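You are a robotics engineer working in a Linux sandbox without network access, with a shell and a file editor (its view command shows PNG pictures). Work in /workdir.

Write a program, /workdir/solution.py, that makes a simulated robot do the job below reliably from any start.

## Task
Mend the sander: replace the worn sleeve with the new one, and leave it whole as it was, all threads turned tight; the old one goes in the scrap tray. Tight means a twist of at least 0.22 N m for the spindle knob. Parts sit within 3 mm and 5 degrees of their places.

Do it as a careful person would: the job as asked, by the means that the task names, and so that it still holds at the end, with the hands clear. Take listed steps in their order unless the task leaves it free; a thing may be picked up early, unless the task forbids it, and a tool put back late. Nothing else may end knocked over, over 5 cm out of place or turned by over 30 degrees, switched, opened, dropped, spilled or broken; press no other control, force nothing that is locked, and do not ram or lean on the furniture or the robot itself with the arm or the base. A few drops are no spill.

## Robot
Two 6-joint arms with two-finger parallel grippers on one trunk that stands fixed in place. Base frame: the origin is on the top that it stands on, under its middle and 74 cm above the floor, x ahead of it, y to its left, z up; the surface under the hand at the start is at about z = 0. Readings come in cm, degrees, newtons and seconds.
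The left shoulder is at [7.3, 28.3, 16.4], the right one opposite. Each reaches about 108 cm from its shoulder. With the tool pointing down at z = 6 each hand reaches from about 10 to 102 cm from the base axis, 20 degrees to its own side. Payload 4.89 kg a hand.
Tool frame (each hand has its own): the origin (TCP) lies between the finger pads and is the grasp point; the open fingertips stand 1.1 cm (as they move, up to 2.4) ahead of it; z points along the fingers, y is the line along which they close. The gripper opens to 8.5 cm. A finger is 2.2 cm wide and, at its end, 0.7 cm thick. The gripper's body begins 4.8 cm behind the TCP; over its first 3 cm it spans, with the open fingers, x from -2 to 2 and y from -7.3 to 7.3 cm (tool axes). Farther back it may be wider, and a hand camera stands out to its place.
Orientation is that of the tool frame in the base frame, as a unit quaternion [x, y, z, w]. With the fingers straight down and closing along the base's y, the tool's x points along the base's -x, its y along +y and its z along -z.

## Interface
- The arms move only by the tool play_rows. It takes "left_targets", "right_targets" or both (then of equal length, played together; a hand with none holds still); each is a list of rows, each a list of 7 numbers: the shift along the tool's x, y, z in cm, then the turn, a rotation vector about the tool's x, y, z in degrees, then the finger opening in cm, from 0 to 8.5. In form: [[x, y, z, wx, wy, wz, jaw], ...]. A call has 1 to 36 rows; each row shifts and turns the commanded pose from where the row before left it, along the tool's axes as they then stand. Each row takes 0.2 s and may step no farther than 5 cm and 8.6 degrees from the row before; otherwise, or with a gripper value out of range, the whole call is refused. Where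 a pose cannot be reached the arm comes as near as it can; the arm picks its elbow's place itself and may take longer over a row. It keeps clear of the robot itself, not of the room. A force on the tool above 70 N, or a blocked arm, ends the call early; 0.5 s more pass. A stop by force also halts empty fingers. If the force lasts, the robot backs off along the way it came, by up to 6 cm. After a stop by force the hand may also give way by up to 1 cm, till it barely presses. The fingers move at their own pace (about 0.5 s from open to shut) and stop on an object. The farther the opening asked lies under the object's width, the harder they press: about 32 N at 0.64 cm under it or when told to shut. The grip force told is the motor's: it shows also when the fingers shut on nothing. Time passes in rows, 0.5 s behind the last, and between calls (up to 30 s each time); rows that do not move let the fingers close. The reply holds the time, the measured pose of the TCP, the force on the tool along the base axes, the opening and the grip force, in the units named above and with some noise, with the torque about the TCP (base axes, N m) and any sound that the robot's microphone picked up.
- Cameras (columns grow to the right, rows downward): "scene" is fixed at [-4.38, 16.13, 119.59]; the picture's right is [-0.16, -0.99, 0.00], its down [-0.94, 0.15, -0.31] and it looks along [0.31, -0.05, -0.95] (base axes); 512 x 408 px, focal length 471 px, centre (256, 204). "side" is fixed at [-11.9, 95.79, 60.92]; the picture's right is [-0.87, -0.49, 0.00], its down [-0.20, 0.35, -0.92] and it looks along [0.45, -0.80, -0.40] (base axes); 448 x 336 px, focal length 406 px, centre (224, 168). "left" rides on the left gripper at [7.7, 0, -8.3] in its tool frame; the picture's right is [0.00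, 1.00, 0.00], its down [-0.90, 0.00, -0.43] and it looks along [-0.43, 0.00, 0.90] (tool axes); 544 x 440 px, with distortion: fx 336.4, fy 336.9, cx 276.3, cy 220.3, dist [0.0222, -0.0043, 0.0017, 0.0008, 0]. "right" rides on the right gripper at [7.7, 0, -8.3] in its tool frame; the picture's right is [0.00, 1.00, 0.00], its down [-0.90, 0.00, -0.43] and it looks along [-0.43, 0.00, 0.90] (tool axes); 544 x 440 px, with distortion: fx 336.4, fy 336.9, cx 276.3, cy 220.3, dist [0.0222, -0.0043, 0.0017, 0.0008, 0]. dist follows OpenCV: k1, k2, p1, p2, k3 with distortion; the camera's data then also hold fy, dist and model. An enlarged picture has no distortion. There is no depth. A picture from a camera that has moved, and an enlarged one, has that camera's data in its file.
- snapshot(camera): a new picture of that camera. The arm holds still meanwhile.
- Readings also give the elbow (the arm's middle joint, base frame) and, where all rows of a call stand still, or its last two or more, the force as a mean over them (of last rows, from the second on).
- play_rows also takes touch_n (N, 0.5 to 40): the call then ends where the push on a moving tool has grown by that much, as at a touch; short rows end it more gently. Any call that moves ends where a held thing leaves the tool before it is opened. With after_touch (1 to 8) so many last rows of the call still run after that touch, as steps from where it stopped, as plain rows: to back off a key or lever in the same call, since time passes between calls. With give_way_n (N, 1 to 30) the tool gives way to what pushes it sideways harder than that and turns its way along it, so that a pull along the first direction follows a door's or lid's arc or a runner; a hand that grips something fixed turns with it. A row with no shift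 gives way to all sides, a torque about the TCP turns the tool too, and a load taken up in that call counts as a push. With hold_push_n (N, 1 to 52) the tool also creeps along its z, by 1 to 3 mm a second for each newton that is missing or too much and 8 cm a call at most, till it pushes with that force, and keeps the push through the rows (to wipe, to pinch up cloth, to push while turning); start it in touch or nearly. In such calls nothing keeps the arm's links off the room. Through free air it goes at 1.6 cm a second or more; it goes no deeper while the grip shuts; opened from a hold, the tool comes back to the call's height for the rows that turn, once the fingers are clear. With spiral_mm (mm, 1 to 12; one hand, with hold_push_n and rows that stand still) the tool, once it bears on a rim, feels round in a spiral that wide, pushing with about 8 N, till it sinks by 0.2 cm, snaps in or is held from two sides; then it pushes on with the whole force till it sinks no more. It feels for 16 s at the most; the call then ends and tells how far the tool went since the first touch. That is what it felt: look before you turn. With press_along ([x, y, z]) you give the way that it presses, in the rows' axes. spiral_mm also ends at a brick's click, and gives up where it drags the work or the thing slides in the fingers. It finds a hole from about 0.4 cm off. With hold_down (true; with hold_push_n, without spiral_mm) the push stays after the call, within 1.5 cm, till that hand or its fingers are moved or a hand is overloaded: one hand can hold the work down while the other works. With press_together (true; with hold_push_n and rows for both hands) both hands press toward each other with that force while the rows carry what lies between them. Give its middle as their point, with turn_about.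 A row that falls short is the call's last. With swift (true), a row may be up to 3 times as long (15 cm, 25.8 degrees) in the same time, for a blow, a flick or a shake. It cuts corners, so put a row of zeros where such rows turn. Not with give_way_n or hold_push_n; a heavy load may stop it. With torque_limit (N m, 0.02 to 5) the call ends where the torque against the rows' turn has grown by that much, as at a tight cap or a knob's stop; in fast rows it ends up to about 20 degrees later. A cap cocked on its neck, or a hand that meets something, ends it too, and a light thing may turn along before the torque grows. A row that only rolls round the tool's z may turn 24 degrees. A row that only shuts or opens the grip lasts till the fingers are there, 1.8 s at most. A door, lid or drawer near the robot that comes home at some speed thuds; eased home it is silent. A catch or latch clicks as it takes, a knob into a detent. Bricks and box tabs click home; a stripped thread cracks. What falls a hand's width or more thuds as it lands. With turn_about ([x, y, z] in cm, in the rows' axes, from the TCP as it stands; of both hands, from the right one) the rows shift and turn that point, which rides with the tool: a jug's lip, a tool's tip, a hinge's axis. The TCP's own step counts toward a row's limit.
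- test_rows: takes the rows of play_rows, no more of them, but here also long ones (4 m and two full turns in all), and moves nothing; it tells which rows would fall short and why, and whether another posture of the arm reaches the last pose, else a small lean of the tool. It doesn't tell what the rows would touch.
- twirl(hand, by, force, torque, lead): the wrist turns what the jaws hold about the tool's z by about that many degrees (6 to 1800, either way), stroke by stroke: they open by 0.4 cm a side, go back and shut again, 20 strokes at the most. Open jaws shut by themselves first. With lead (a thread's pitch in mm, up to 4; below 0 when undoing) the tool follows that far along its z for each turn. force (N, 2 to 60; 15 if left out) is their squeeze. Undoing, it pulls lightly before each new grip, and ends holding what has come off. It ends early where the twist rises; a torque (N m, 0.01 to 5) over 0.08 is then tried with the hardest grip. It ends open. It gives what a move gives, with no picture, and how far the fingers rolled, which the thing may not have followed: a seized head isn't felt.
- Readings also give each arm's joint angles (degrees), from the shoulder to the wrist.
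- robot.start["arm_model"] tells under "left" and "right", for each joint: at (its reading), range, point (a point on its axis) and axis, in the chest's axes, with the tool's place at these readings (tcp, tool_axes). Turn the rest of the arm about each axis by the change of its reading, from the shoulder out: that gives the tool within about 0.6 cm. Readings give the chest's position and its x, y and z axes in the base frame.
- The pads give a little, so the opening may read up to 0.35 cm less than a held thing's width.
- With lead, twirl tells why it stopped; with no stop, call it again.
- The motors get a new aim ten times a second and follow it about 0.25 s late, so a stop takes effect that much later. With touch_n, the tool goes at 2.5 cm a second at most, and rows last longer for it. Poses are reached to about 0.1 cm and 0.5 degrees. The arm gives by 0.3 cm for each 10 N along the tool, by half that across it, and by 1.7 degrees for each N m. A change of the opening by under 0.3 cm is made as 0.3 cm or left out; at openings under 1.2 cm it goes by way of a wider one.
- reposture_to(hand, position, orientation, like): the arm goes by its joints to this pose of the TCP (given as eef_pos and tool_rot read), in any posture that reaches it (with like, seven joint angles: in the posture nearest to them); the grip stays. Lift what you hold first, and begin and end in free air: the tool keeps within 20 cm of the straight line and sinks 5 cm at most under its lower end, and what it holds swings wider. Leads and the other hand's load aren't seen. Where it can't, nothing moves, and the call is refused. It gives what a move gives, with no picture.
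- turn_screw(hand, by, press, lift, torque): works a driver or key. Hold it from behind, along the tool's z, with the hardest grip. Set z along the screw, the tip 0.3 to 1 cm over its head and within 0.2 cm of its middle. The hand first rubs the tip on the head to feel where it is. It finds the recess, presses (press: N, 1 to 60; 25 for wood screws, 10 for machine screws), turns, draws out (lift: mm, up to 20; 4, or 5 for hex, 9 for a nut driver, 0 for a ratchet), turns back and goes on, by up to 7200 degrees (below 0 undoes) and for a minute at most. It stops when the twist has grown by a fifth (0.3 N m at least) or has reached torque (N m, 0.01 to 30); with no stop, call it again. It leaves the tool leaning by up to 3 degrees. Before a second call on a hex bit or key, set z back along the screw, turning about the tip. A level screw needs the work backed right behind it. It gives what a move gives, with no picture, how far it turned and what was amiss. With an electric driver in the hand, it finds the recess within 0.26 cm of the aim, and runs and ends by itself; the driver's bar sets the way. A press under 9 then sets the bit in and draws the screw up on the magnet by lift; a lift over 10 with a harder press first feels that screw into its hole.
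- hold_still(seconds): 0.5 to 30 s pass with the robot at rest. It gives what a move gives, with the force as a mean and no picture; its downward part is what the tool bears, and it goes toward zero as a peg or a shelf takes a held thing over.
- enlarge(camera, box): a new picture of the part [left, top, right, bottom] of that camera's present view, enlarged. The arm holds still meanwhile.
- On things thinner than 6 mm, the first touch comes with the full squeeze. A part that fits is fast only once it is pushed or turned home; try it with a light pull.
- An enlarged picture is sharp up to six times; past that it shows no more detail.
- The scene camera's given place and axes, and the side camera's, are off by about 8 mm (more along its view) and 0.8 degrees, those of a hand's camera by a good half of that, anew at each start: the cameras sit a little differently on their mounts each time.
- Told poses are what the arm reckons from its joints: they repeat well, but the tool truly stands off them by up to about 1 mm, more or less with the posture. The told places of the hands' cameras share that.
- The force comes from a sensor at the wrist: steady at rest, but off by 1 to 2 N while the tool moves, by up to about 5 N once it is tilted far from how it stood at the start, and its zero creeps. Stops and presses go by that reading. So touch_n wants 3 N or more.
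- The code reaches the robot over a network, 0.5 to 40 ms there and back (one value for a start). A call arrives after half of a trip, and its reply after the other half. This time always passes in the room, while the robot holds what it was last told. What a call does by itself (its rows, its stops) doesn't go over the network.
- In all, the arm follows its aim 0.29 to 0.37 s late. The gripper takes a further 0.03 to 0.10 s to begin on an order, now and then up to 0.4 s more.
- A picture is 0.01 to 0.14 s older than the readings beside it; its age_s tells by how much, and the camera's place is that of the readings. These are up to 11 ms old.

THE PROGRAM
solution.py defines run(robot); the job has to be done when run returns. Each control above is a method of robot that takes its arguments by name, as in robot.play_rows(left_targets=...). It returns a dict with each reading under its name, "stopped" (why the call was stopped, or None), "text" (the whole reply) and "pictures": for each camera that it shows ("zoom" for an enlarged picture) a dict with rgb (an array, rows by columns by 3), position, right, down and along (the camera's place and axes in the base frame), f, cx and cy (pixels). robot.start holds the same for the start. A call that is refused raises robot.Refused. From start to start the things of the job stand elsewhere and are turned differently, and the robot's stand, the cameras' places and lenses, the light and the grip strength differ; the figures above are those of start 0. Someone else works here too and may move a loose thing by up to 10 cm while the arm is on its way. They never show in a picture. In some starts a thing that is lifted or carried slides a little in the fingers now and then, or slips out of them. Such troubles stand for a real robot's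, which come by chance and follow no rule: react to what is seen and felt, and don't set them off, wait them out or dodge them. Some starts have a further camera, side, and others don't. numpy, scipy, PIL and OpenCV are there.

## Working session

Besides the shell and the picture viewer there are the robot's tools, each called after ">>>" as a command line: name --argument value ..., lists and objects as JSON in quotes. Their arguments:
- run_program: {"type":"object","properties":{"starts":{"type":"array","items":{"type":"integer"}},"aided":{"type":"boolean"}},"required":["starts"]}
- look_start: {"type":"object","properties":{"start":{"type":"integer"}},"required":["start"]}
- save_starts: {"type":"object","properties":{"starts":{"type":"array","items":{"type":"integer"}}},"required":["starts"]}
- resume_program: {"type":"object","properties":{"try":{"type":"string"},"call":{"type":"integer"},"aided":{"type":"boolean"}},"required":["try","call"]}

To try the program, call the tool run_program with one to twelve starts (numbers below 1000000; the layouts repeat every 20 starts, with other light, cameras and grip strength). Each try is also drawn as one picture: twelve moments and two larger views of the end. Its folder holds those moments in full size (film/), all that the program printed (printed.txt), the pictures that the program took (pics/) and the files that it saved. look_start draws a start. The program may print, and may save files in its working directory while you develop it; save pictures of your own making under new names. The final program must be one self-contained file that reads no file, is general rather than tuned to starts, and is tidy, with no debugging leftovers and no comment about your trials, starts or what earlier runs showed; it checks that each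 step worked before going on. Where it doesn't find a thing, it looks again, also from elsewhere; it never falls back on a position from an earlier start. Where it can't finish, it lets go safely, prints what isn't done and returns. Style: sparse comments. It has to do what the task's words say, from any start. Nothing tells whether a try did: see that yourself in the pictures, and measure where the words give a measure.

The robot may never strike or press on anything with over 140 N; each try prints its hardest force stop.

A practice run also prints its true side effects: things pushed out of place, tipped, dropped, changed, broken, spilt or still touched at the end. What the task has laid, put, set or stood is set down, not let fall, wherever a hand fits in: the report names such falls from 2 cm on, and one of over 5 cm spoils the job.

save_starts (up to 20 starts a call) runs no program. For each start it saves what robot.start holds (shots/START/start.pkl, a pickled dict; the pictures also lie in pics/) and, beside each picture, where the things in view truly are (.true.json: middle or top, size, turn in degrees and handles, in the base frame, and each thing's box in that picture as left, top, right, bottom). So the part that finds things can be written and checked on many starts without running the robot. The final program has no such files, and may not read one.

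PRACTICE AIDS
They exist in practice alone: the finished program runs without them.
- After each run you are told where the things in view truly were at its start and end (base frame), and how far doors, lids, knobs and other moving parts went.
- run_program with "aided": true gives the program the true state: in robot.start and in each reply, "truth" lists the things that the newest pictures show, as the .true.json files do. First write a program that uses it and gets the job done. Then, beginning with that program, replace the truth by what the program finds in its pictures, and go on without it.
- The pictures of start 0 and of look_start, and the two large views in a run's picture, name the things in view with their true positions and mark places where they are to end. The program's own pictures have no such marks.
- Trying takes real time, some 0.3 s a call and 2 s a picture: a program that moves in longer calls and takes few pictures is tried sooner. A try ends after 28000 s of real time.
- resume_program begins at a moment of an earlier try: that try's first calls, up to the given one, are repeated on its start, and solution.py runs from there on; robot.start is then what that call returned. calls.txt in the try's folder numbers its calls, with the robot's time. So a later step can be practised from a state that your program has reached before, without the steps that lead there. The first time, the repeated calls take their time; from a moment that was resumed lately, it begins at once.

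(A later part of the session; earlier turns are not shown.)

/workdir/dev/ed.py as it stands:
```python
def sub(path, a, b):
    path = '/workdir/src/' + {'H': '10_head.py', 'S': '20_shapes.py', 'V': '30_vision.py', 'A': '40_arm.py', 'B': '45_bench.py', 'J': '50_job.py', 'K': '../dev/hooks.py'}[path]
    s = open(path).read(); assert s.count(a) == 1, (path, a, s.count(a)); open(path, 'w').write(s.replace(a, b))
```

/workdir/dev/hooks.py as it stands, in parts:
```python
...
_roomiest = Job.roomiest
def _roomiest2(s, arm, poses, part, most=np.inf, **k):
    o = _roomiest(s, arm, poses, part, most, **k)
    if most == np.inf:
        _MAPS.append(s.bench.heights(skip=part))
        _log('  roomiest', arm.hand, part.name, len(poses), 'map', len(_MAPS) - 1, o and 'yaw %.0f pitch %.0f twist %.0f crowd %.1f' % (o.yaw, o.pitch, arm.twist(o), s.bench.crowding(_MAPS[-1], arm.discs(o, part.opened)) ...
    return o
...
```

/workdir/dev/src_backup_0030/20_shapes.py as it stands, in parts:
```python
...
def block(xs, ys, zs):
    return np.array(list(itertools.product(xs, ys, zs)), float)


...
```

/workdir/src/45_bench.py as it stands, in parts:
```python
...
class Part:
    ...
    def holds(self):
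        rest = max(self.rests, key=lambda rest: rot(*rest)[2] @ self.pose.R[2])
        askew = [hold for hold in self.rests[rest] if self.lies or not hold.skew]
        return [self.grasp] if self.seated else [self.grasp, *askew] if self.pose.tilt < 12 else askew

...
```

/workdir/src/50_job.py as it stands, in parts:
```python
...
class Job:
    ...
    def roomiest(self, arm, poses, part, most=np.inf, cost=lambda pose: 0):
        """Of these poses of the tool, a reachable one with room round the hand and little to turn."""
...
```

```bash
cd /workdir; sed -n 280,352p src/50_job.py; cat src/40_arm.py
```

```text
    def confirm(self, arm, part, close=False):
        """Measure the part again where it should be; tells whether it is there."""
        view = arm.look(part.middle() if close and part.small else None)
        view = self.bench.unblocked(view, self.bench.level(part.middle()), skip=part)
        for shape in (part.seen, part.whole):
            pose, support = fit([view], [shape], part.pose, (.5, .5, .1, 1, 1, 4))
            if support > (.35 if part.askew else .47):
                part.pose = pose
                return True
        return False

    def spindle_hidden(self, view, part, pose):
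        """The view without what shows of the spindle above a part that sits on it."""
        top, sander = pose(part.shape.points)[:, 2].max(), self.bench.sander
        if top < SPINDLE_TIP and norm((pose.p - sander.p)[:2]) < 1:
            return view.without(sander(cylinder(.6, top, SPINDLE_TIP)))
        return view

    def inspect(self, arm):
        """Measure how the held part sits in the fingers; gives its pose."""
        part, tool = arm.held, arm.pose
        if not arm.grips(part.hold.width):
            raise Lost('the fingers are empty')
        best, best_support = tool @ arm.grip, .27
        expected = best
        view = self.spindle_hidden(arm.look(part.middle(expected) if part.small else None), part, expected)
        for slide in np.array([0, 1, -1, 2, -2, 3, 4, 5, 6, -3]) * (.2 if part.small else .4):
            pose, support = fit([view], [part.seen], expected.moved(-slide * UP), (.3, .1, .5, 1, 3, 2), axes=tool.R)
            if support > best_support + .08:
                best, best_support = pose, support
            if support > .62:
                break
        arm.grip, part.pose = tool.inv @ best, best
        return best

    # ---- taking and putting

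    def close_on(self, arm, part):
        arm.set_jaw(part.hold.width - .25 if part.is_tube else 0)
        if part.small and part.hold.skew:
            part.hold = part.hold._replace(width=max(arm.read('opening'), 1.5))
        if not arm.grips(part.hold.width):
            raise Lost('it did not come between the fingers')
        arm.held, arm.grip = part, arm.pose.inv @ part.pose
        self.inspect(arm)

    def take(self, arm, part, tool):
        arm.set_jaw(part.opened)
        self.reach(arm, tool @ Pose(-5 * UP))
        if not part.seated:
            before = part.pose
            if not self.confirm(arm, part):
                raise Lost('it has moved')
            turn = turned(Rotation.from_matrix(part.pose.R @ before.R.T).as_rotvec() * UP)
            tool = Pose(part.pose(part.hold.point) + turn @ (tool.p - before(part.hold.point)), turn @ tool.R)
        aim = part.middle()
        arm.go(tool @ Pose(-4.5 * UP), fine=True)
        if arm.feel(4.4 * tool.R[:, 2], 6, step=.5):
            raise Lost("something is in the fingers' way")
        arm.go(tool, fine=True)
        if not (part.seated or self.confirm(arm, part, close=True) or part.askew) or norm(part.middle() - aim) > .5:
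            raise Lost('it has moved')
        self.close_on(arm, part)

    def pick(self, part, arms):
        for arm, part.hold in itertools.product(arms, part.holds()):
            self.use(arm)
            if part is self.knob and part.seated:
                place = part.pose(part.grasp.point)
                tool = tool_pose(place, arm.heading(place) - MAX_TWIST)
            else:
                grasps = [tool for tool in part.grasps(self.bench.level(part.middle()))


# ---------------------------------------------------------------- arms

WIDE_OPEN = 8.5
MAX_TWIST = 166
MIN_PITCH, MAX_PITCH = -42, 76


class Setback(Exception):
    """A step went wrong and may be tried again."""


class Lost(Setback):
    """The part is not where it was thought to be."""


class Failed(Exception):
    """The job can't be finished."""


def tool_pose(p, yaw, pitch=0):
    """Fingers down at pitch 0; a positive pitch lifts the camera's side."""
    return Pose(p, rot('z', yaw) @ rot('y', pitch) @ np.diag([-1., 1., -1.]))


class Arm:
    def __init__(self, robot, hand, readings):
        self.robot, self.hand, self.readings = robot, hand, readings
        model = robot.start['arm_model'][hand]
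        self.base = np.array(model['point'][0][:2], float)
        plane = rot('z', model['at'][0] * model['axis'][0][2])
        self.wrist_offset = (np.array(model['tcp'][:2]) - self.base) @ plane[:2, 1]
        self.camera = Camera(robot.start['pictures'][hand]['rgb'])
        self.jaw, self.stops = WIDE_OPEN, 0
        self.held = self.grip = self.sander = None

    def read(self, name):
        return np.array(self.readings[f'{self.hand}_{name}'], float)

    @property
    def pose(self):
        return Pose(self.read('eef_pos'), Rotation.from_quat(self.read('tool_rot')).as_matrix())

    def heading(self, p):
        d = p[:2] - self.base
        return np.degrees(np.arctan2(d[1], d[0]) - np.arcsin(np.clip(self.wrist_offset / norm(d), -1, 1)))

    def twist(self, pose):
        """How far the last joint stands from the middle of its range."""
        return wrap(pose.yaw - self.heading(pose.p))

    def outside(self, p):
        """How far a point lies outside the area in which the arm's links stay over the bench."""
        distance = norm(p[:2] - self.base)
        return max(0, 3 - p[0], 15 - distance, distance - 78)

    def turn(self, start, goal):
        return self.heading(goal.p) + self.twist(goal) - self.heading(start.p) - self.twist(start)

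    def play(self, rows, **limits):
        """Gives why the move stopped early, or None."""
        for i in range(0, len(rows), 36):
            batch = [[float(v) for v in row] for row in rows[i:i + 36]]
            self.readings.update(self.robot.play_rows(**{f'{self.hand}_targets': batch}, **limits))
            stopped = self.readings['stopped']
            if stopped and 'left the tool' in stopped:
                raise Lost('it slipped out of the fingers')
            if stopped:
                return stopped
        return None

    def way(self, start, goal, step, angle):
        """Poses from start to goal, so far apart at most, with the wrist turning inside its range."""
        turn, shift = self.turn(start, goal), goal.p - start.p
        lean = Rotation.from_matrix((rot('z', turn) @ start.R).T @ goal.R).as_rotvec()
        n = int(max(1, np.ceil(norm(shift) / step), np.ceil(np.hypot(turn, np.degrees(norm(lean))) / angle)))
        return [Pose(start.p + shift * t, rot('z', turn * t) @ start.R @ turned(lean * t))
                for t in np.linspace(0, 1, n + 1)]

    def rows(self, poses, step, angle=8):
        legs = (self.way(*leg, step, angle) for leg in itertools.pairwise((self.pose, *poses)))
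        steps = (a.inv @ b for leg in legs for a, b in itertools.pairwise(leg))
        return [[*step.p, *Rotation.from_matrix(step.R).as_rotvec(degrees=True), self.jaw] for step in steps]

    def can(self, *poses):
        if any(abs(self.twist(pose)) > MAX_TWIST + 4 for pose in poses):
            return False
        rows = [[float(v) for v in row] for row in self.rows(poses, 30, 45)]
        try:
            return 'fall short' not in self.robot.test_rows(**{f'{self.hand}_targets': rows})['text']
        except self.robot.Refused:
            return False

    def error(self, goal):
        pose = self.pose
        return norm(pose.p - goal.p) + 8 * Rotation.from_matrix(pose.R.T @ goal.R).magnitude()

    def go(self, goal, step=4., fine=False, via=()):
        if self.held:
            step = min(step, 3.)
        for k in range(4):
            if self.error(goal) < (.1 if fine else .7 if k else .3):
                return
            stopped = self.play(self.rows([goal] if k else [*via, goal], step))
            if stopped:
                self.stops += 1
                raise (Setback if self.stops < 3 else Failed)(f'the {self.hand} arm was stopped: {stopped}')
        if self.error(goal) > .7:
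            raise Setback(f'the {self.hand} arm fell short')

    def feel(self, shift, force, step=.4):
        """Move in a straight line till something resists twice at one place; tells whether it did."""
        goal, way = self.pose.p + shift, shift / norm(shift)
        for touches in range(6):
            before = self.pose.p
            left = (goal - before) @ way
            n = int(np.ceil(left / step))
            if left < .05 or not self.play([[*(way @ self.pose.R * left / n), 0, 0, 0, self.jaw]] * n, touch_n=force):
                return False
            if touches and (self.pose.p - before) @ way < .1:
                break
        return True

    def roll(self, angle, rise=0., pace=23.5, **limits):
        n = int(np.ceil(abs(angle) / pace))
        return self.play([[0, 0, -rise / n, 0, 0, -angle / n, self.jaw]] * n, **limits)

    def set_jaw(self, opening):
        if opening != self.jaw:
            self.jaw = opening
            self.play([[0, 0, 0, 0, 0, 0, opening]])

    def grips(self, width):
        return max(width - .5, self.jaw + .1) < self.read('opening') < width + .45

    def back_off(self, distance=5):
        self.go(self.pose @ Pose(-distance * UP), step=1.5)

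    def let_go(self, opening):
        self.held = self.grip = None
        self.set_jaw(opening)

    def look(self, zoom_on=None):
        """A picture from the hand, enlarged about a point if one is given."""
        if zoom_on is None:
            picture = self.robot.snapshot(camera=self.hand)['pictures'][self.hand]
        else:
            start = self.robot.start
            first = start['pictures'][self.hand]
            then = Pose(start[f'{self.hand}_eef_pos'], Rotation.from_quat(start[f'{self.hand}_tool_rot']).as_matrix())
            q = (self.pose @ then.inv @ told_pose(first) @ self.camera.mount).inv(zoom_on)
            half = np.array([100, 81])
            middle = np.clip(first['f'] * q[:2] / q[2] + [first['cx'], first['cy']],
                             half, first['rgb'].shape[1::-1] - half).round()
            box = [int(v) for v in (*(middle - half), *(middle + half))]
            picture = self.robot.enlarge(camera=self.hand, box=box)['pictures']['zoom']
        return View(picture, self.camera, self.pose, self.read('opening'))

    def discs(self, pose, opening):
        """Fingertips, hand, line of sight and wrist at that pose as level discs: x, y, lowest z, radius."""
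        half = opening / 2
        sides = [(half + .4, fingertip(opening), 1.1), (half + 1.4, -1, 1.5), (5.2, -3.5, 2.2)]
        hand = np.array([[0, side * y, z, r] for y, z, r in sides for side in (1, -1)]
                        + [[0, 0, -4.8, 2.2], [4.5, 0, -4, 1.2], [7.7, 0, -7, 2.7], [0, 0, -9, 4], [0, 0, -18, 5.5]])
        sag = hand[:, 3:] * norm(pose.R[:2, 2]) * UP
        wrist = pose([0, 0, -24])
        outward, across, _ = rot('z', self.heading(wrist)).T
        link = np.cross(across, pose.R[:, 2])
        joint = wrist + 10 * link / norm(link)
        beside = joint - self.wrist_offset * across
        arm = np.array([wrist, joint, beside, beside + 8 * (UP - outward)]) - 5.5 * UP
        return np.r_[np.c_[pose(hand[:, :3]) - sag, hand[:, 3]], np.c_[arm, np.full(4, 6)]]

    def loaded(self, pose):
        """The discs, with one more for the held part."""
        if not self.held:
            return self.discs(pose, self.jaw)
        points = (pose @ self.grip)(self.held.whole.points)
        middle = (points.min(0) + points.max(0))[:2] / 2
        load = [*middle, points[:, 2].min(), norm(points[:, :2] - middle).max()]
        return np.r_[self.discs(pose, self.held.hold.width), [load]]
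```

```bash
cd /workdir; cat src/10_head.py src/20_shapes.py; cat dev/x_near.py; cat dev/ed.py; cat build.sh
```

```text
"""Replace the sleeve of a spindle sander. Lengths are in cm, angles in degrees."""
import contextlib
import copy
import itertools
from collections import namedtuple

import cv2
import numpy as np
from scipy.spatial import ConvexHull
from scipy.spatial.transform import Rotation

UP = np.array([0., 0., 1.])


def rot(axis, angle):
    return Rotation.from_euler(axis, angle, degrees=True).as_matrix()


def turned(vector):
    return Rotation.from_rotvec(vector).as_matrix()


def wrap(angle):
    return (angle + 180) % 360 - 180


def norm(v):
    return np.linalg.norm(v, axis=-1)


def at(xy, z):
    return np.array([xy[0], xy[1], z], float)


def ramp(x, low, high):
    return np.clip((x - low) / (high - low), 0, 1)


class Pose:
    def __init__(self, p=(0, 0, 0), R=np.eye(3)):
        self.p, self.R = np.array(p, float), np.array(R, float)

    def __call__(self, points):
        return np.asarray(points, float) @ self.R.T + self.p

    def __matmul__(self, other):
        return Pose(self(other.p), self.R @ other.R)

    @property
    def inv(self):
        return Pose(-self.p @ self.R, self.R.T)

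    @property
    def yaw(self):
        return np.degrees(np.arctan2(-self.R[0, 1], self.R[1, 1]))

    @property
    def pitch(self):
        return np.degrees(np.arctan2(self.R[2, 0], -self.R[2, 2]))

    @property
    def tilt(self):
        return np.degrees(np.arccos(np.clip(self.R[2, 2], -1, 1)))

    def moved(self, shift):
        return Pose(self.p + shift, self.R)

    def at_height(self, z):
        return Pose(at(self.p, z), self.R)


# ---------------------------------------------------------------- shapes

def block(xs, ys, zs):
    return np.array(list(itertools.product(xs, ys, zs)), float)


def circle(r, z, x=0., y=0., n=36):
    a = np.linspace(0, 2 * np.pi, n, endpoint=False)
    return np.c_[x + r * np.cos(a), y + r * np.sin(a), np.full(n, z)]


def cylinder(r, low, high):
    return np.r_[circle(r, low), circle(r, high)]


def rectangle(xs, ys, z):
    return block(xs, ys, [z])[[0, 2, 3, 1]]


class Solid:
    """A convex piece of a part."""

    def __init__(self, points):
        self.points = points
        self.faces = np.unique(ConvexHull(points).equations.round(6), axis=0)

    def crossed(self, points, eye, behind, grazing):
        """Which sight lines pass through the piece, before the points or (behind) anywhere."""
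        gap = points @ self.faces[:, :3].T + self.faces[:, 3] + (-.02 if grazing else .02)
        rate = (eye - points) @ self.faces[:, :3].T
        t = -gap / np.where(np.abs(rate) < 1e-9, 1e-9, rate)
        enter = np.where(rate < 0, t, -9 if behind else 0).max(1)
        return np.where(rate >= 0, t, 1).min(1) > np.maximum(enter, -9 if behind else 0)


class Mark:
    """A closed edge on a face, across which the tone rises inward (sign 1) or outward (-1)."""

    def __init__(self, points, tone='any', sign=1):
        self.points, self.tone, self.sign = points, tone, sign


class Shape:
    """solids show an outline in the tone, hiders only hide; blob less holes is where the tone shows."""

    def __init__(self, tone='any', solids=(), hiders=(), marks=(), blob=None, holes=()):
        self.tone, self.marks, self.holes = tone, marks, holes
        self.solids = [Solid(points) for points in solids]
        self.hiders = self.solids + [Solid(points) for points in hiders]
        self.blob = solids if blob is None else blob
        self.points = np.concatenate([*solids, *hiders, *self.blob])
        self.middle = (self.points.min(0) + self.points.max(0)) / 2
        self.size = norm(np.ptp(self.points, axis=0))

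    def touches(self, points, margin):
        return any((points @ solid.faces[:, :3].T + solid.faces[:, 3]).max(1).min() < margin for solid in self.hiders)

    def raised(self, z):
        solids, hiders = ([solid.points + z * UP for solid in group] for group in (self.solids, self.hiders))
        marks = [Mark(mark.points + z * UP, mark.tone, mark.sign) for mark in self.marks]
        return Shape(self.tone, solids, hiders[len(solids):], marks)


# The sander's frame: origin on the bench under the spindle, x toward the guard's pins.
TABLE_TOP, SLEEVE_SEAT, WASHER_SEAT, KNOB_SEAT, SPINDLE_TIP = 11.2, 11.4, 19., 20.4, 22.3
TABLE_X, TABLE_Y = (-9.95, 11.42), (-11.95, 11.95)
TABLE = Shape('grey', marks=[Mark(rectangle(TABLE_X, TABLE_Y, 11.1), 'grey', 1)],
              blob=[block(TABLE_X, TABLE_Y, [10.2, 11.1])])
RING = Shape('red', hiders=[cylinder(2.4, TABLE_TOP, 19.4), cylinder(1.8, 19.4, 22.8)],
             marks=[Mark(circle(4, 11.22), 'red', 1)], blob=[circle(4.4, TABLE_TOP)])
GUARD_Y = (-3.585, 3.585)
GUARD = Shape('orange', [block((4, 7.8), GUARD_Y, (0, .8)), block((4, 4.37), GUARD_Y, (0, 12.9)),
                         block((.42, 4.37), (3.3, 3.585), (0, 12.9)), block((.42, 4.37), (-3.585, -3.3), (0, 12.9)),
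                         block((-2.38, 4.37), GUARD_Y, (12.85, 13.15)), block((.15, 4.3), (-.88, .88), (13.15, 15.57))],
              marks=[Mark(circle(.457, .8, 6.25, y)) for y in (-2.2, 2.2)])
KNOB_INSERT = [Mark(circle(.661, 2.45), 'brass'), Mark(circle(.412, 2.45), 'light', -1)]
KNOB_TOP = Shape(hiders=[cylinder(1.6, 1.3, 2.35), cylinder(1, 0, 1.3)], marks=KNOB_INSERT)
LOBE_PAIR = np.array([[(r - bevel) * np.sin(a), (r - bevel) * np.cos(a), z]
                      for bevel, z in ((.25, 1.2), (0, 1.5), (0, 2.2), (.2, 2.33))
                      for r, angle in ((1.44, -30), (1.77, -7), (1.77, 7), (1.44, 30))
                      for a in np.radians([angle, angle + 180])])
KNOB = Shape(solids=[*(LOBE_PAIR @ rot('z', angle) for angle in (0, 60, 120)), cylinder(1.04, 0, 1.2)],
             marks=[*KNOB_INSERT, Mark(circle(1.04, 0)), Mark(circle(.44, 0))])
SLEEVE_RIM = [Mark(circle(2.14, 7.6), 'light'), Mark(circle(1.935, 7.6), 'light', -1)]
NEW_SLEEVE = Shape('red', [cylinder(2.14, 0, 7.3)], [cylinder(2.2, 7.3, 7.58)], SLEEVE_RIM,
                   blob=[cylinder(2.14, 0, 7.6)], holes=[circle(2.14, 7.6), circle(2.14, 0)[::-1]])
WORN_SLEEVE = Shape(solids=[cylinder(2.14, 0, 7.6)], marks=[Mark(circle(1.935, z), 'light', -1) for z in (0, 7.6)])
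WASHER_RIMS = [Mark(circle(r, z)) for r, z in ((2.31, 0), (2.31, .35), (1.19, .35), (1.208, 1.4))]
WASHER_BORE = [Mark(circle(.456, z), 'light', -1) for z in (0, 1.4)]
WASHER_TOP = Shape(hiders=[cylinder(1.17, .3, 1.4), cylinder(2.29, 0, .33)], marks=WASHER_RIMS + WASHER_BORE)
WASHER = Shape(solids=[cylinder(2.31, 0, .35), cylinder(1.2, .35, 1.4)], marks=WASHER_RIMS[2:] + WASHER_BORE)
TRAY_RIM = rectangle((-5.5, 5.5), (-7.55, 7.55), 2.85)
TRAY = Shape('grey', hiders=[block((-5.4, 5.4), (-7.4, 7.4), (0, .4))], marks=[Mark(TRAY_RIM, 'grey', 1)],
             blob=[TRAY_RIM])

# ======== experiment: put the washer and the knob close to the sander or the guard before they are fitted
_handle = Job.handle
def _handle2(job, part, deliver, arms):
    if deliver == job.refit and part.small:
        rng = np.random.default_rng(int(job.arms[0].readings['t'] * 10))
        arm = job.arms[0]; job.use(arm); part.hold = part.holds()[1]
        want = rng.choice([-24, 54]); c = job.bench.sander
        try:
            tool = job.roomiest(arm, [t for t in part.grasps(0) if abs(t.pitch - want) < 2], part)
            part.tried.append(tool); job.take(arm, part, tool); arm.go(arm.pose.moved(2 * UP), step=1); job.inspect(arm)
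            for _ in range(30):
                gap = rng.uniform(1, 2.6); side = rng.choice(list('RRBF'))
                xy = dict(R=(rng.uniform(-10, 11), -11.95 - gap), B=(TABLE_X[1] + gap, rng.uniform(-11, 11)), F=(TABLE_X[0] - gap, rng.uniform(-12, 0)))[side]
                p = c(at(xy, 0))
                if not job.bench.free[norm(job.bench.xy - p[:2] - 2.5 * (p - c.p)[:2] / norm(p - c.p)) < 2].any(): continue
                t = job.roomiest(arm, job.holding(arm, p[:2], 0, (arm.pose @ arm.grip).R), part)
                if t:
                    out = dict(R=[0, -4, 0], B=[4, 0, 0], F=[-4, 0, 0])[side]; pre = t.moved(np.array(out) + 2 * UP)
                    if not job.route(arm, pre, t): continue
                    job.reach(arm, pre); arm.go(t.moved(2 * UP), step=1); arm.feel(-2.6 * UP, 3.5, step=.3); job.inspect(arm); job.release(arm)
                    job.search(part, part.middle()); print('PUT', part.name, side, 'gap %.1f' % gap, 'pitch', want, part.middle().round(1)); break
        except Setback as e:
            print('test setup:', e)
            if isinstance(e, Lost): part.lost_at = part.middle(); arm.held = arm.grip = None
        if arm.held: job.lay_aside(arm)
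    return _handle(job, part, deliver, arms)
Job.handle = _handle2
def sub(path, a, b):
    path = '/workdir/src/' + {'H': '10_head.py', 'S': '20_shapes.py', 'V': '30_vision.py', 'A': '40_arm.py', 'B': '45_bench.py', 'J': '50_job.py', 'K': '../dev/hooks.py'}[path]
    s = open(path).read(); assert s.count(a) == 1, (path, a, s.count(a)); open(path, 'w').write(s.replace(a, b))
#!/bin/sh
# ./build.sh [extra dev files...]
cd /workdir; cat src/[0-9]*.py "$@" > solution.py; python3 -c "import ast;ast.parse(open('solution.py').read())"; wc -l solution.py
```

```bash
cd /workdir; cp -r src dev/src_backup_0730; PYTHONPATH=dev python3 - <<'E'
from ed import sub
sub('B', """            yield self.sander(block((5.8, 6.7), (-2.7, 2.7), [13]))
""", """            yield self.sander(block((5.8, 6.7), (-2.7, 2.7), [13]))
            yield self.sander(block((11, 13), (-1.9, 1.9), [7]))
""")
sub('J', """        for arm, part.hold in itertools.product(arms, part.holds()):
""", """        for arm, most, part.hold in itertools.product(arms, (15, np.inf), part.holds()):
""")
sub('J', "tool = self.roomiest(arm, grasps, part, cost=part.awkwardness)", "tool = self.roomiest(arm, grasps, part, most, part.awkwardness)")
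E
./build.sh dev/hooks.py dev/x_near.py; cat dev/hooks.py; cat dev/sec.sh; ls runs | tail -5
```

```text
1656 solution.py


# ======== dev hooks (not part of the final program)
import pickle as _pk, traceback as _tb
np.set_printoptions(precision=2, suppress=True, linewidth=200)
_LOG = []; _V = []; _T = {}; _J = []
def _t(): return _J[0].arms[0].readings['t'] if _J else 0
def _log(*a): _LOG.append('%6.1f ' % _t() + ' '.join(str(x) for x in a))
def _pp(p): return 'None' if p is None else '%s y%.1f t%.1f' % (p.p, p.yaw, p.tilt)
class _R:
    def __init__(s, r): s.r = r; s.n = 0; s.start = r.start; s.Refused = r.Refused
    def __getattr__(s, k):
        def f(**kw):
            s.n += 1
            o = getattr(s.r, k)(**kw)
            if k in ('snapshot', 'enlarge'):
                _T.clear(); _T.update({t['name']: t for t in o.get('truth', [])})
            elif k == 'play_rows':
                h = 'right' if 'right_targets' in kw else 'left'
                ex = [l[:160] for l in o['text'].split('\n') if not l.startswith(('left_', 'right_', 'chest', 't:', 'right joints', 'left joints', 'stopped in', 'head pan'))]
                rows = kw[h + '_targets']
                _LOG.append('%6.1f    #%d %s n%d %s p%s F%s M%.3f op%s g%s %s %s' % (o['t'], s.n, h[0], len(rows), {a: b for a, b in kw.items() if 'targets' not in a} or '', o[h + '_eef_pos'], o[h + '_force'], o[h + '_moment'][2], o[h + '_opening'], o[h + '_grasp_force'], (o['stopped'] or '')[-50:], ex or ''))
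            elif k == 'test_rows' and 'fall short' in o['text']: _log('   #%d cannot' % s.n, 'of %d' % len(list(kw.values())[0]), o['text'][:260].replace('\n', ' '))
            return o
        return f
_look = Arm.look
def _look2(s, zoom_on=None):
    v = _look(s, zoom_on); v.n = s.robot.n
    _V.append(dict(n=v.n, hand=s.hand, zoom=zoom_on is not None, tool=(v.tool.p, v.tool.R), opening=float(s.read('opening')), mount=(s.camera.mount.p, s.camera.mount.R), cast=s.camera.cast, truth=dict(_T), fits=[]))
    return v
Arm.look = _look2
_NAMES = {id(GUARD): 'spindle guard', id(KNOB): 'spindle knob', id(KNOB_TOP): 'spindle knob', id(WASHER): 'collar washer', id(WASHER_TOP): 'collar washer', id(NEW_SLEEVE): 'new sleeve', id(WORN_SLEEVE): 'worn sleeve', id(TRAY): 'scrap'}
_fit = fit
def fit(views, shapes, pose, slack, *a, **kw):
    p, sup = _fit(views, shapes, pose, slack, *a, **kw)
    name = _NAMES.get(id(shapes[0]), 'sander'); who = _tb.extract_stack(limit=2)[0].name; err = ''
    rec = [r for r in _V if r['n'] == views[0].n][0]
    rec['fits'].append((name, who, (pose.p, pose.R), (p.p, p.R), float(sup)))
    t = rec['truth'].get(name)
    if t and 'centre' in t: err = 'ERR %s tilt %s' % (p(shapes[0].middle) - t['centre'], t['tilt'])
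    if name == 'sander': err = 'mount %s %s' % (views[0].camera.mount.p, Rotation.from_matrix(views[0].camera.mount.R).as_rotvec(degrees=True))
    _log('  fit', who, name, 'v%d' % views[0].n, 'sup %.2f' % sup, _pp(p), 'd', p.p - pose.p, err)
    return p, sup
def _wrap(name):
    f = getattr(Job, name)
    def g(s, *a, **k):
        _log('>', name, *[getattr(x, 'name', None) or getattr(x, 'hand', None) or (_pp(x) + ' pitch %.0f' % x.pitch if isinstance(x, Pose) else x if isinstance(x, np.ndarray) else '') for x in a])
        o = f(s, *a, **k)
        if isinstance(o, (Pose, bool, np.bool_)): _log('<', name, _pp(o) if isinstance(o, Pose) else o)
        if name == 'free_place': _MAPS.append(s.bench.heights())
        return o
    setattr(Job, name, g)
_MAPS = []
_roomiest = Job.roomiest
def _roomiest2(s, arm, poses, part, most=np.inf, **k):
    o = _roomiest(s, arm, poses, part, most, **k)
    if most == np.inf:
        _MAPS.append(s.bench.heights(skip=part))
        _log('  roomiest', arm.hand, part.name, len(poses), 'map', len(_MAPS) - 1, o and 'yaw %.0f pitch %.0f twist %.0f crowd %.1f' % (o.yaw, o.pitch, arm.twist(o), s.bench.crowding(_MAPS[-1], arm.discs(o, part.opened))))
    return o
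Job.roomiest = _roomiest2
for _n in 'study_sander search find_tray take draw_off drum_came_along free_place set_down scrap slide_on screw_in unscrew examine on_spindle put_back'.split():
    if hasattr(Job, _n): _wrap(_n)
_init = Job.__init__
def _init2(s, r): _init(s, r); _J[:] = [s]
Job.__init__ = _init2
_print = print
def print(*a): _log('PRINT', *a); _print('%.0fs' % _t(), *a)
_run = run
def run(robot):
    try: _run(_R(robot))
    except Exception: _log(_tb.format_exc()); _print(_tb.format_exc()[-900:])
    finally:
        open('log.txt', 'w').write('\n'.join(_LOG) + '\n'); _pk.dump(dict(views=_V, maps=_MAPS), open('views.pkl', 'wb'))
#!/bin/sh
# sec.sh run 'start regex' 'end regex'
awk -v a="$2" -v b="$3" '$0~a{f=1} f&&n++>0&&b!=""&&$0~b{exit} f{print}' runs/$1/log.txt | grep -v recognise | sed 's/es on the row.*//' | cut -c1-${W:-150}
042_start44
042_start45
042_start46
042_start47
042_start49
```

>>> run_program --starts '[40,41,42,43,44,45,46,47]' --aided true

```text
start 40: the program ran to its end; ended at 44 s after 40 calls; force stops 0; side effects: none; picture: runs/043_start40/film.png
truly, at the start (base frame, cm): new sleeve middle [27.1, -17.9, 3.8], turned -77.0 degrees; collar washer middle [23.2, 6.0, 19.7], turned -90.0 degrees; spindle guard middle [25.9, 6.0, 19.0], turned -90.0 degrees; spindle knob middle [23.2, 6.0, 21.6], turned -90.0 degrees; worn sleeve middle [23.2, 6.0, 15.2], turned -90.0 degrees; scrap top [25.2, 31.0, 0.4], turned -87.0 degrees; leaflet middle [55.3, 41.1, 13.3], turned -85.0 degrees
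truly, at the end (base frame, cm): new sleeve middle [27.1, -17.9, 3.8], turned -77.0 degrees; collar washer middle [23.2, 6.0, 19.7], turned -90.0 degrees; spindle guard middle [25.9, 6.0, 19.0], turned -90.0 degrees; spindle knob middle [23.2, 6.0, 21.6], turned -90.0 degrees; worn sleeve middle [23.2, 6.0, 15.2], turned -90.0 degrees; scrap top [25.2, 31.0, 0.4], turned -87.0 degrees; leaflet middle [55.3, 41.1, 13.3], turned -85.0 degrees; wood stain tin middle [58.7, -43.0, 5.9], turned -54.0 degrees
Traceback (most recent call last):
  File "solution.py", line 1625, in run
    try: _run(_R(robot))
         ~~~~^^^^^^^^^^^
  File "solution.py", line 1544, in run
    step()
    ~~~~^^
  File "solution.py", line 1528, in <lambda>
    yield 'take the guard off', lambda: self.handle(self.guard, self.lay_aside, arms)
                                        ~~~~~~~~~~~^^^^^^^^^^^^^^^^^^^^^^^^^^^^^^^^^^
  File "solution.py", line 1655, in _handle2
    return _handle(job, part, deliver, arms)
  File "solution.py", line 1489, in handle
    arm = self.pick(part, arms)
  File "solution.py", line 1246, in pick
    tool = self.roomiest(arm, grasps, part, most, part.awkwardness)
TypeError: _roomiest2() takes from 4 to 5 positional arguments but 6 were given

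start 41: the program ran to its end; ended at 46 s after 40 calls; force stops 0; side effects: none; picture: runs/043_start41/film.png
truly, at the start (base frame, cm): new sleeve middle [38.7, -21.4, 3.8], turned -102.0 degrees; collar washer middle [28.2, -4.0, 19.7], turned -90.0 degrees; spindle guard middle [30.9, -4.0, 19.0], turned -90.0 degrees; spindle knob middle [28.2, -4.0, 21.6], turned -90.0 degrees; worn sleeve middle [28.2, -4.0, 15.2], turned -90.0 degrees; scrap top [30.2, 21.0, 0.4], turned -87.0 degrees; leaflet middle [52.4, 33.8, 13.3], turned -97.0 degrees
truly, at the end (base frame, cm): new sleeve middle [38.7, -21.4, 3.8], turned -102.0 degrees; collar washer middle [28.2, -4.0, 19.7], turned -90.0 degrees; spindle guard middle [30.9, -4.0, 19.0], turned -90.0 degrees; spindle knob middle [28.2, -4.0, 21.6], turned -90.0 degrees; worn sleeve middle [28.2, -4.0, 15.2], turned -90.0 degrees; scrap top [30.2, 21.0, 0.4], turned -87.0 degrees; leaflet middle [52.4, 33.8, 13.3], turned -97.0 degrees; wood stain tin middle [63.7, -53.0, 5.9], turned -54.0 degrees
Traceback (most recent call last):
  File "solution.py", line 1625, in run
    try: _run(_R(robot))
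         ~~~~^^^^^^^^^^^
  File "solution.py", line 1544, in run
    step()
    ~~~~^^
  File "solution.py", line 1528, in <lambda>
    yield 'take the guard off', lambda: self.handle(self.guard, self.lay_aside, arms)
                                        ~~~~~~~~~~~^^^^^^^^^^^^^^^^^^^^^^^^^^^^^^^^^^
  File "solution.py", line 1655, in _handle2
    return _handle(job, part, deliver, arms)
  File "solution.py", line 1489, in handle
    arm = self.pick(part, arms)
  File "solution.py", line 1246, in pick
    tool = self.roomiest(arm, grasps, part, most, part.awkwardness)
TypeError: _roomiest2() takes from 4 to 5 positional arguments but 6 were given

start 42: the program ran to its end; ended at 99 s after 85 calls; force stops 0; side effects: none; picture: runs/043_start42/film.png
truly, at the start (base frame, cm): new sleeve middle [19.3, -21.0, 3.8], turned 95.0 degrees; collar washer middle [23.2, 6.0, 19.7], turned -90.0 degrees; spindle guard middle [25.9, 6.0, 19.0], turned -90.0 degrees; spindle knob middle [23.2, 6.0, 21.6], turned -90.0 degrees; worn sleeve middle [23.2, 6.0, 15.2], turned -90.0 degrees; scrap top [25.2, 31.0, 0.4], turned -87.0 degrees; leaflet middle [53.8, 45.9, 13.3], turned -88.0 degrees
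truly, at the end (base frame, cm): new sleeve middle [19.3, -21.0, 3.8], turned 95.0 degrees; collar washer middle [23.2, 6.0, 19.7], turned -90.0 degrees; spindle guard middle [25.9, 6.0, 19.0], turned -90.0 degrees; spindle knob middle [23.2, 6.0, 21.6], turned -90.0 degrees; worn sleeve middle [23.2, 6.0, 15.2], turned -90.0 degrees; scrap top [25.2, 31.0, 0.4], turned -87.0 degrees; leaflet middle [53.8, 45.9, 13.3], turned -88.0 degrees
Traceback (most recent call last):
  File "solution.py", line 1625, in run
    try: _run(_R(robot))
         ~~~~^^^^^^^^^^^
  File "solution.py", line 1544, in run
    step()
    ~~~~^^
  File "solution.py", line 1528, in <lambda>
    yield 'take the guard off', lambda: self.handle(self.guard, self.lay_aside, arms)
                                        ~~~~~~~~~~~^^^^^^^^^^^^^^^^^^^^^^^^^^^^^^^^^^
  File "solution.py", line 1655, in _handle2
    return _handle(job, part, deliver, arms)
  File "solution.py", line 1489, in handle
    arm = self.pick(part, arms)
  File "solution.py", line 1246, in pick
    tool = self.roomiest(arm, grasps, part, most, part.awkwardness)
TypeError: _roomiest2() takes from 4 to 5 positional arguments but 6 were given

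start 43: the program ran to its end; ended at 46 s after 40 calls; force stops 0; side effects: none; picture: runs/043_start43/film.png
truly, at the start (base frame, cm): new sleeve middle [40.6, -38.5, 3.8], turned -49.0 degrees; collar washer middle [33.2, -4.0, 19.7], turned -90.0 degrees; spindle guard middle [35.9, -4.0, 19.0], turned -90.0 degrees; spindle knob middle [33.2, -4.0, 21.6], turned -90.0 degrees; worn sleeve middle [33.2, -4.0, 15.2], turned -90.0 degrees; scrap top [35.2, 21.0, 0.4], turned -87.0 degrees; leaflet middle [58.9, 36.4, 13.3], turned -84.0 degrees
truly, at the end (base frame, cm): new sleeve middle [40.6, -38.5, 3.8], turned -49.0 degrees; collar washer middle [33.2, -4.0, 19.7], turned -90.0 degrees; spindle guard middle [35.9, -4.0, 19.0], turned -90.0 degrees; spindle knob middle [33.2, -4.0, 21.6], turned -90.0 degrees; worn sleeve middle [33.2, -4.0, 15.2], turned -90.0 degrees; scrap top [35.2, 21.0, 0.4], turned -87.0 degrees; wood stain tin middle [68.7, -53.0, 5.9], turned -54.0 degrees
Traceback (most recent call last):
  File "solution.py", line 1625, in run
    try: _run(_R(robot))
         ~~~~^^^^^^^^^^^
  File "solution.py", line 1544, in run
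    step()
    ~~~~^^
  File "solution.py", line 1528, in <lambda>
    yield 'take the guard off', lambda: self.handle(self.guard, self.lay_aside, arms)
                                        ~~~~~~~~~~~^^^^^^^^^^^^^^^^^^^^^^^^^^^^^^^^^^
  File "solution.py", line 1655, in _handle2
    return _handle(job, part, deliver, arms)
  File "solution.py", line 1489, in handle
    arm = self.pick(part, arms)
  File "solution.py", line 1246, in pick
    tool = self.roomiest(arm, grasps, part, most, part.awkwardness)
TypeError: _roomiest2() takes from 4 to 5 positional arguments but 6 were given

start 44: the program ran to its end; ended at 45 s after 40 calls; force stops 0; side effects: none; picture: runs/043_start44/film.png
truly, at the start (base frame, cm): new sleeve middle [42.9, -13.6, 3.8], turned 4.0 degrees; collar washer middle [33.2, 11.0, 19.7], turned -90.0 degrees; spindle guard middle [35.9, 11.0, 19.0], turned -90.0 degrees; spindle knob middle [33.2, 11.0, 21.6], turned -90.0 degrees; worn sleeve middle [33.2, 11.0, 15.2], turned -90.0 degrees; scrap top [35.2, 36.0, 0.4], turned -87.0 degrees; leaflet middle [64.4, 37.4, 13.3], turned -95.0 degrees; scrap tray middle [35.2, 36.0, 1.5], turned -87.0 degrees
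truly, at the end (base frame, cm): new sleeve middle [42.9, -13.6, 3.8], turned 4.0 degrees; collar washer middle [33.2, 11.0, 19.7], turned -90.0 degrees; spindle guard middle [35.9, 11.0, 19.0], turned -90.0 degrees; spindle knob middle [33.2, 11.0, 21.6], turned -90.0 degrees; worn sleeve middle [33.2, 11.0, 15.2], turned -90.0 degrees; scrap top [35.2, 36.0, 0.4], turned -87.0 degrees; wood stain tin middle [68.7, -38.0, 5.9], turned -54.0 degrees
Traceback (most recent call last):
  File "solution.py", line 1625, in run
    try: _run(_R(robot))
         ~~~~^^^^^^^^^^^
  File "solution.py", line 1544, in run
    step()
    ~~~~^^
  File "solution.py", line 1528, in <lambda>
    yield 'take the guard off', lambda: self.handle(self.guard, self.lay_aside, arms)
                                        ~~~~~~~~~~~^^^^^^^^^^^^^^^^^^^^^^^^^^^^^^^^^^
  File "solution.py", line 1655, in _handle2
    return _handle(job, part, deliver, arms)
  File "solution.py", line 1489, in handle
    arm = self.pick(part, arms)
  File "solution.py", line 1246, in pick
    tool = self.roomiest(arm, grasps, part, most, part.awkwardness)
TypeError: _roomiest2() takes from 4 to 5 positional arguments but 6 were given

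start 45: the program ran to its end; ended at 51 s after 40 calls; force stops 0; side effects: none; picture: runs/043_start45/film.png
truly, at the start (base frame, cm): new sleeve middle [38.8, -45.2, 3.8], turned -10.0 degrees; collar washer middle [28.2, -9.0, 19.7], turned -90.0 degrees; spindle guard middle [30.9, -9.0, 19.0], turned -90.0 degrees; spindle knob middle [28.2, -9.0, 21.6], turned -90.0 degrees; worn sleeve middle [28.2, -9.0, 15.2], turned -90.0 degrees; scrap top [30.2, 16.0, 0.4], turned -87.0 degrees; wood stain tin middle [63.7, -58.0, 5.9], turned -54.0 degrees
truly, at the end (base frame, cm): new sleeve middle [38.8, -45.2, 3.8], turned -10.0 degrees; collar washer middle [28.2, -9.0, 19.7], turned -90.0 degrees; spindle guard middle [30.9, -9.0, 19.0], turned -90.0 degrees; spindle knob middle [28.2, -9.0, 21.6], turned -90.0 degrees; worn sleeve middle [28.2, -9.0, 15.2], turned -90.0 degrees; scrap top [30.2, 16.0, 0.4], turned -87.0 degrees; wood stain tin middle [63.7, -58.0, 5.9], turned -54.0 degrees
Traceback (most recent call last):
  File "solution.py", line 1625, in run
    try: _run(_R(robot))
         ~~~~^^^^^^^^^^^
  File "solution.py", line 1544, in run
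    step()
    ~~~~^^
  File "solution.py", line 1528, in <lambda>
    yield 'take the guard off', lambda: self.handle(self.guard, self.lay_aside, arms)
                                        ~~~~~~~~~~~^^^^^^^^^^^^^^^^^^^^^^^^^^^^^^^^^^
  File "solution.py", line 1655, in _handle2
    return _handle(job, part, deliver, arms)
  File "solution.py", line 1489, in handle
    arm = self.pick(part, arms)
  File "solution.py", line 1246, in pick
    tool = self.roomiest(arm, grasps, part, most, part.awkwardness)
TypeError: _roomiest2() takes from 4 to 5 positional arguments but 6 were given

start 46: the program ran to its end; ended at 46 s after 40 calls; force stops 0; side effects: none; picture: runs/043_start46/film.png
truly, at the start (base frame, cm): new sleeve middle [43.3, -22.8, 3.8], turned -113.0 degrees; collar washer middle [33.2, -4.0, 19.7], turned -90.0 degrees; spindle guard middle [35.9, -4.0, 19.0], turned -90.0 degrees; spindle knob middle [33.2, -4.0, 21.6], turned -90.0 degrees; worn sleeve middle [33.2, -4.0, 15.2], turned -90.0 degrees; scrap top [35.2, 21.0, 0.4], turned -87.0 degrees
truly, at the end (base frame, cm): new sleeve middle [43.3, -22.8, 3.8], turned -113.0 degrees; collar washer middle [33.2, -4.0, 19.7], turned -90.0 degrees; spindle guard middle [35.9, -4.0, 19.0], turned -90.0 degrees; spindle knob middle [33.2, -4.0, 21.6], turned -90.0 degrees; worn sleeve middle [33.2, -4.0, 15.2], turned -90.0 degrees; scrap top [35.2, 21.0, 0.4], turned -87.0 degrees; wood stain tin middle [68.7, -53.0, 5.9], turned -54.0 degrees
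Traceback (most recent call last):
  File "solution.py", line 1625, in run
    try: _run(_R(robot))
         ~~~~^^^^^^^^^^^
  File "solution.py", line 1544, in run
    step()
    ~~~~^^
  File "solution.py", line 1528, in <lambda>
    yield 'take the guard off', lambda: self.handle(self.guard, self.lay_aside, arms)
                                        ~~~~~~~~~~~^^^^^^^^^^^^^^^^^^^^^^^^^^^^^^^^^^
  File "solution.py", line 1655, in _handle2
    return _handle(job, part, deliver, arms)
  File "solution.py", line 1489, in handle
    arm = self.pick(part, arms)
  File "solution.py", line 1246, in pick
    tool = self.roomiest(arm, grasps, part, most, part.awkwardness)
TypeError: _roomiest2() takes from 4 to 5 positional arguments but 6 were given

start 47: the program ran to its end; ended at 44 s after 40 calls; force stops 0; side effects: none; picture: runs/043_start47/film.png
truly, at the start (base frame, cm): new sleeve middle [28.6, -15.9, 3.8], turned 172.0 degrees; collar washer middle [33.2, 1.0, 19.7], turned -90.0 degrees; spindle guard middle [35.9, 1.0, 19.0], turned -90.0 degrees; spindle knob middle [33.2, 1.0, 21.6], turned -90.0 degrees; worn sleeve middle [33.2, 1.0, 15.2], turned -90.0 degrees; scrap top [35.2, 26.0, 0.4], turned -87.0 degrees; leaflet middle [62.1, 36.8, 13.3], turned -75.0 degrees; scrap tray middle [35.2, 26.0, 1.5], turned -87.0 degrees
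truly, at the end (base frame, cm): new sleeve middle [28.6, -15.9, 3.8], turned 172.0 degrees; collar washer middle [33.2, 1.0, 19.7], turned -90.0 degrees; spindle guard middle [35.9, 1.0, 19.0], turned -90.0 degrees; spindle knob middle [33.2, 1.0, 21.6], turned -90.0 degrees; worn sleeve middle [33.2, 1.0, 15.2], turned -90.0 degrees; scrap top [35.2, 26.0, 0.4], turned -87.0 degrees
Traceback (most recent call last):
  File "solution.py", line 1625, in run
    try: _run(_R(robot))
         ~~~~^^^^^^^^^^^
  File "solution.py", line 1544, in run
    step()
    ~~~~^^
  File "solution.py", line 1528, in <lambda>
    yield 'take the guard off', lambda: self.handle(self.guard, self.lay_aside, arms)
                                        ~~~~~~~~~~~^^^^^^^^^^^^^^^^^^^^^^^^^^^^^^^^^^
  File "solution.py", line 1655, in _handle2
    return _handle(job, part, deliver, arms)
  File "solution.py", line 1489, in handle
    arm = self.pick(part, arms)
  File "solution.py", line 1246, in pick
    tool = self.roomiest(arm, grasps, part, most, part.awkwardness)
TypeError: _roomiest2() takes from 4 to 5 positional arguments but 6 were given
```

```bash
cd /workdir; PYTHONPATH=dev python3 - <<'E'
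from ed import sub
sub('K', """def _roomiest2(s, arm, poses, part, most=np.inf, **k):
    o = _roomiest(s, arm, poses, part, most, **k)
    if most == np.inf:""", """def _roomiest2(s, arm, poses, part, most=np.inf, *a, **k):
    o = _roomiest(s, arm, poses, part, most, *a, **k)
    if most >= 15:""")
E
./build.sh dev/hooks.py dev/x_near.py
```

```text
1656 solution.py
```

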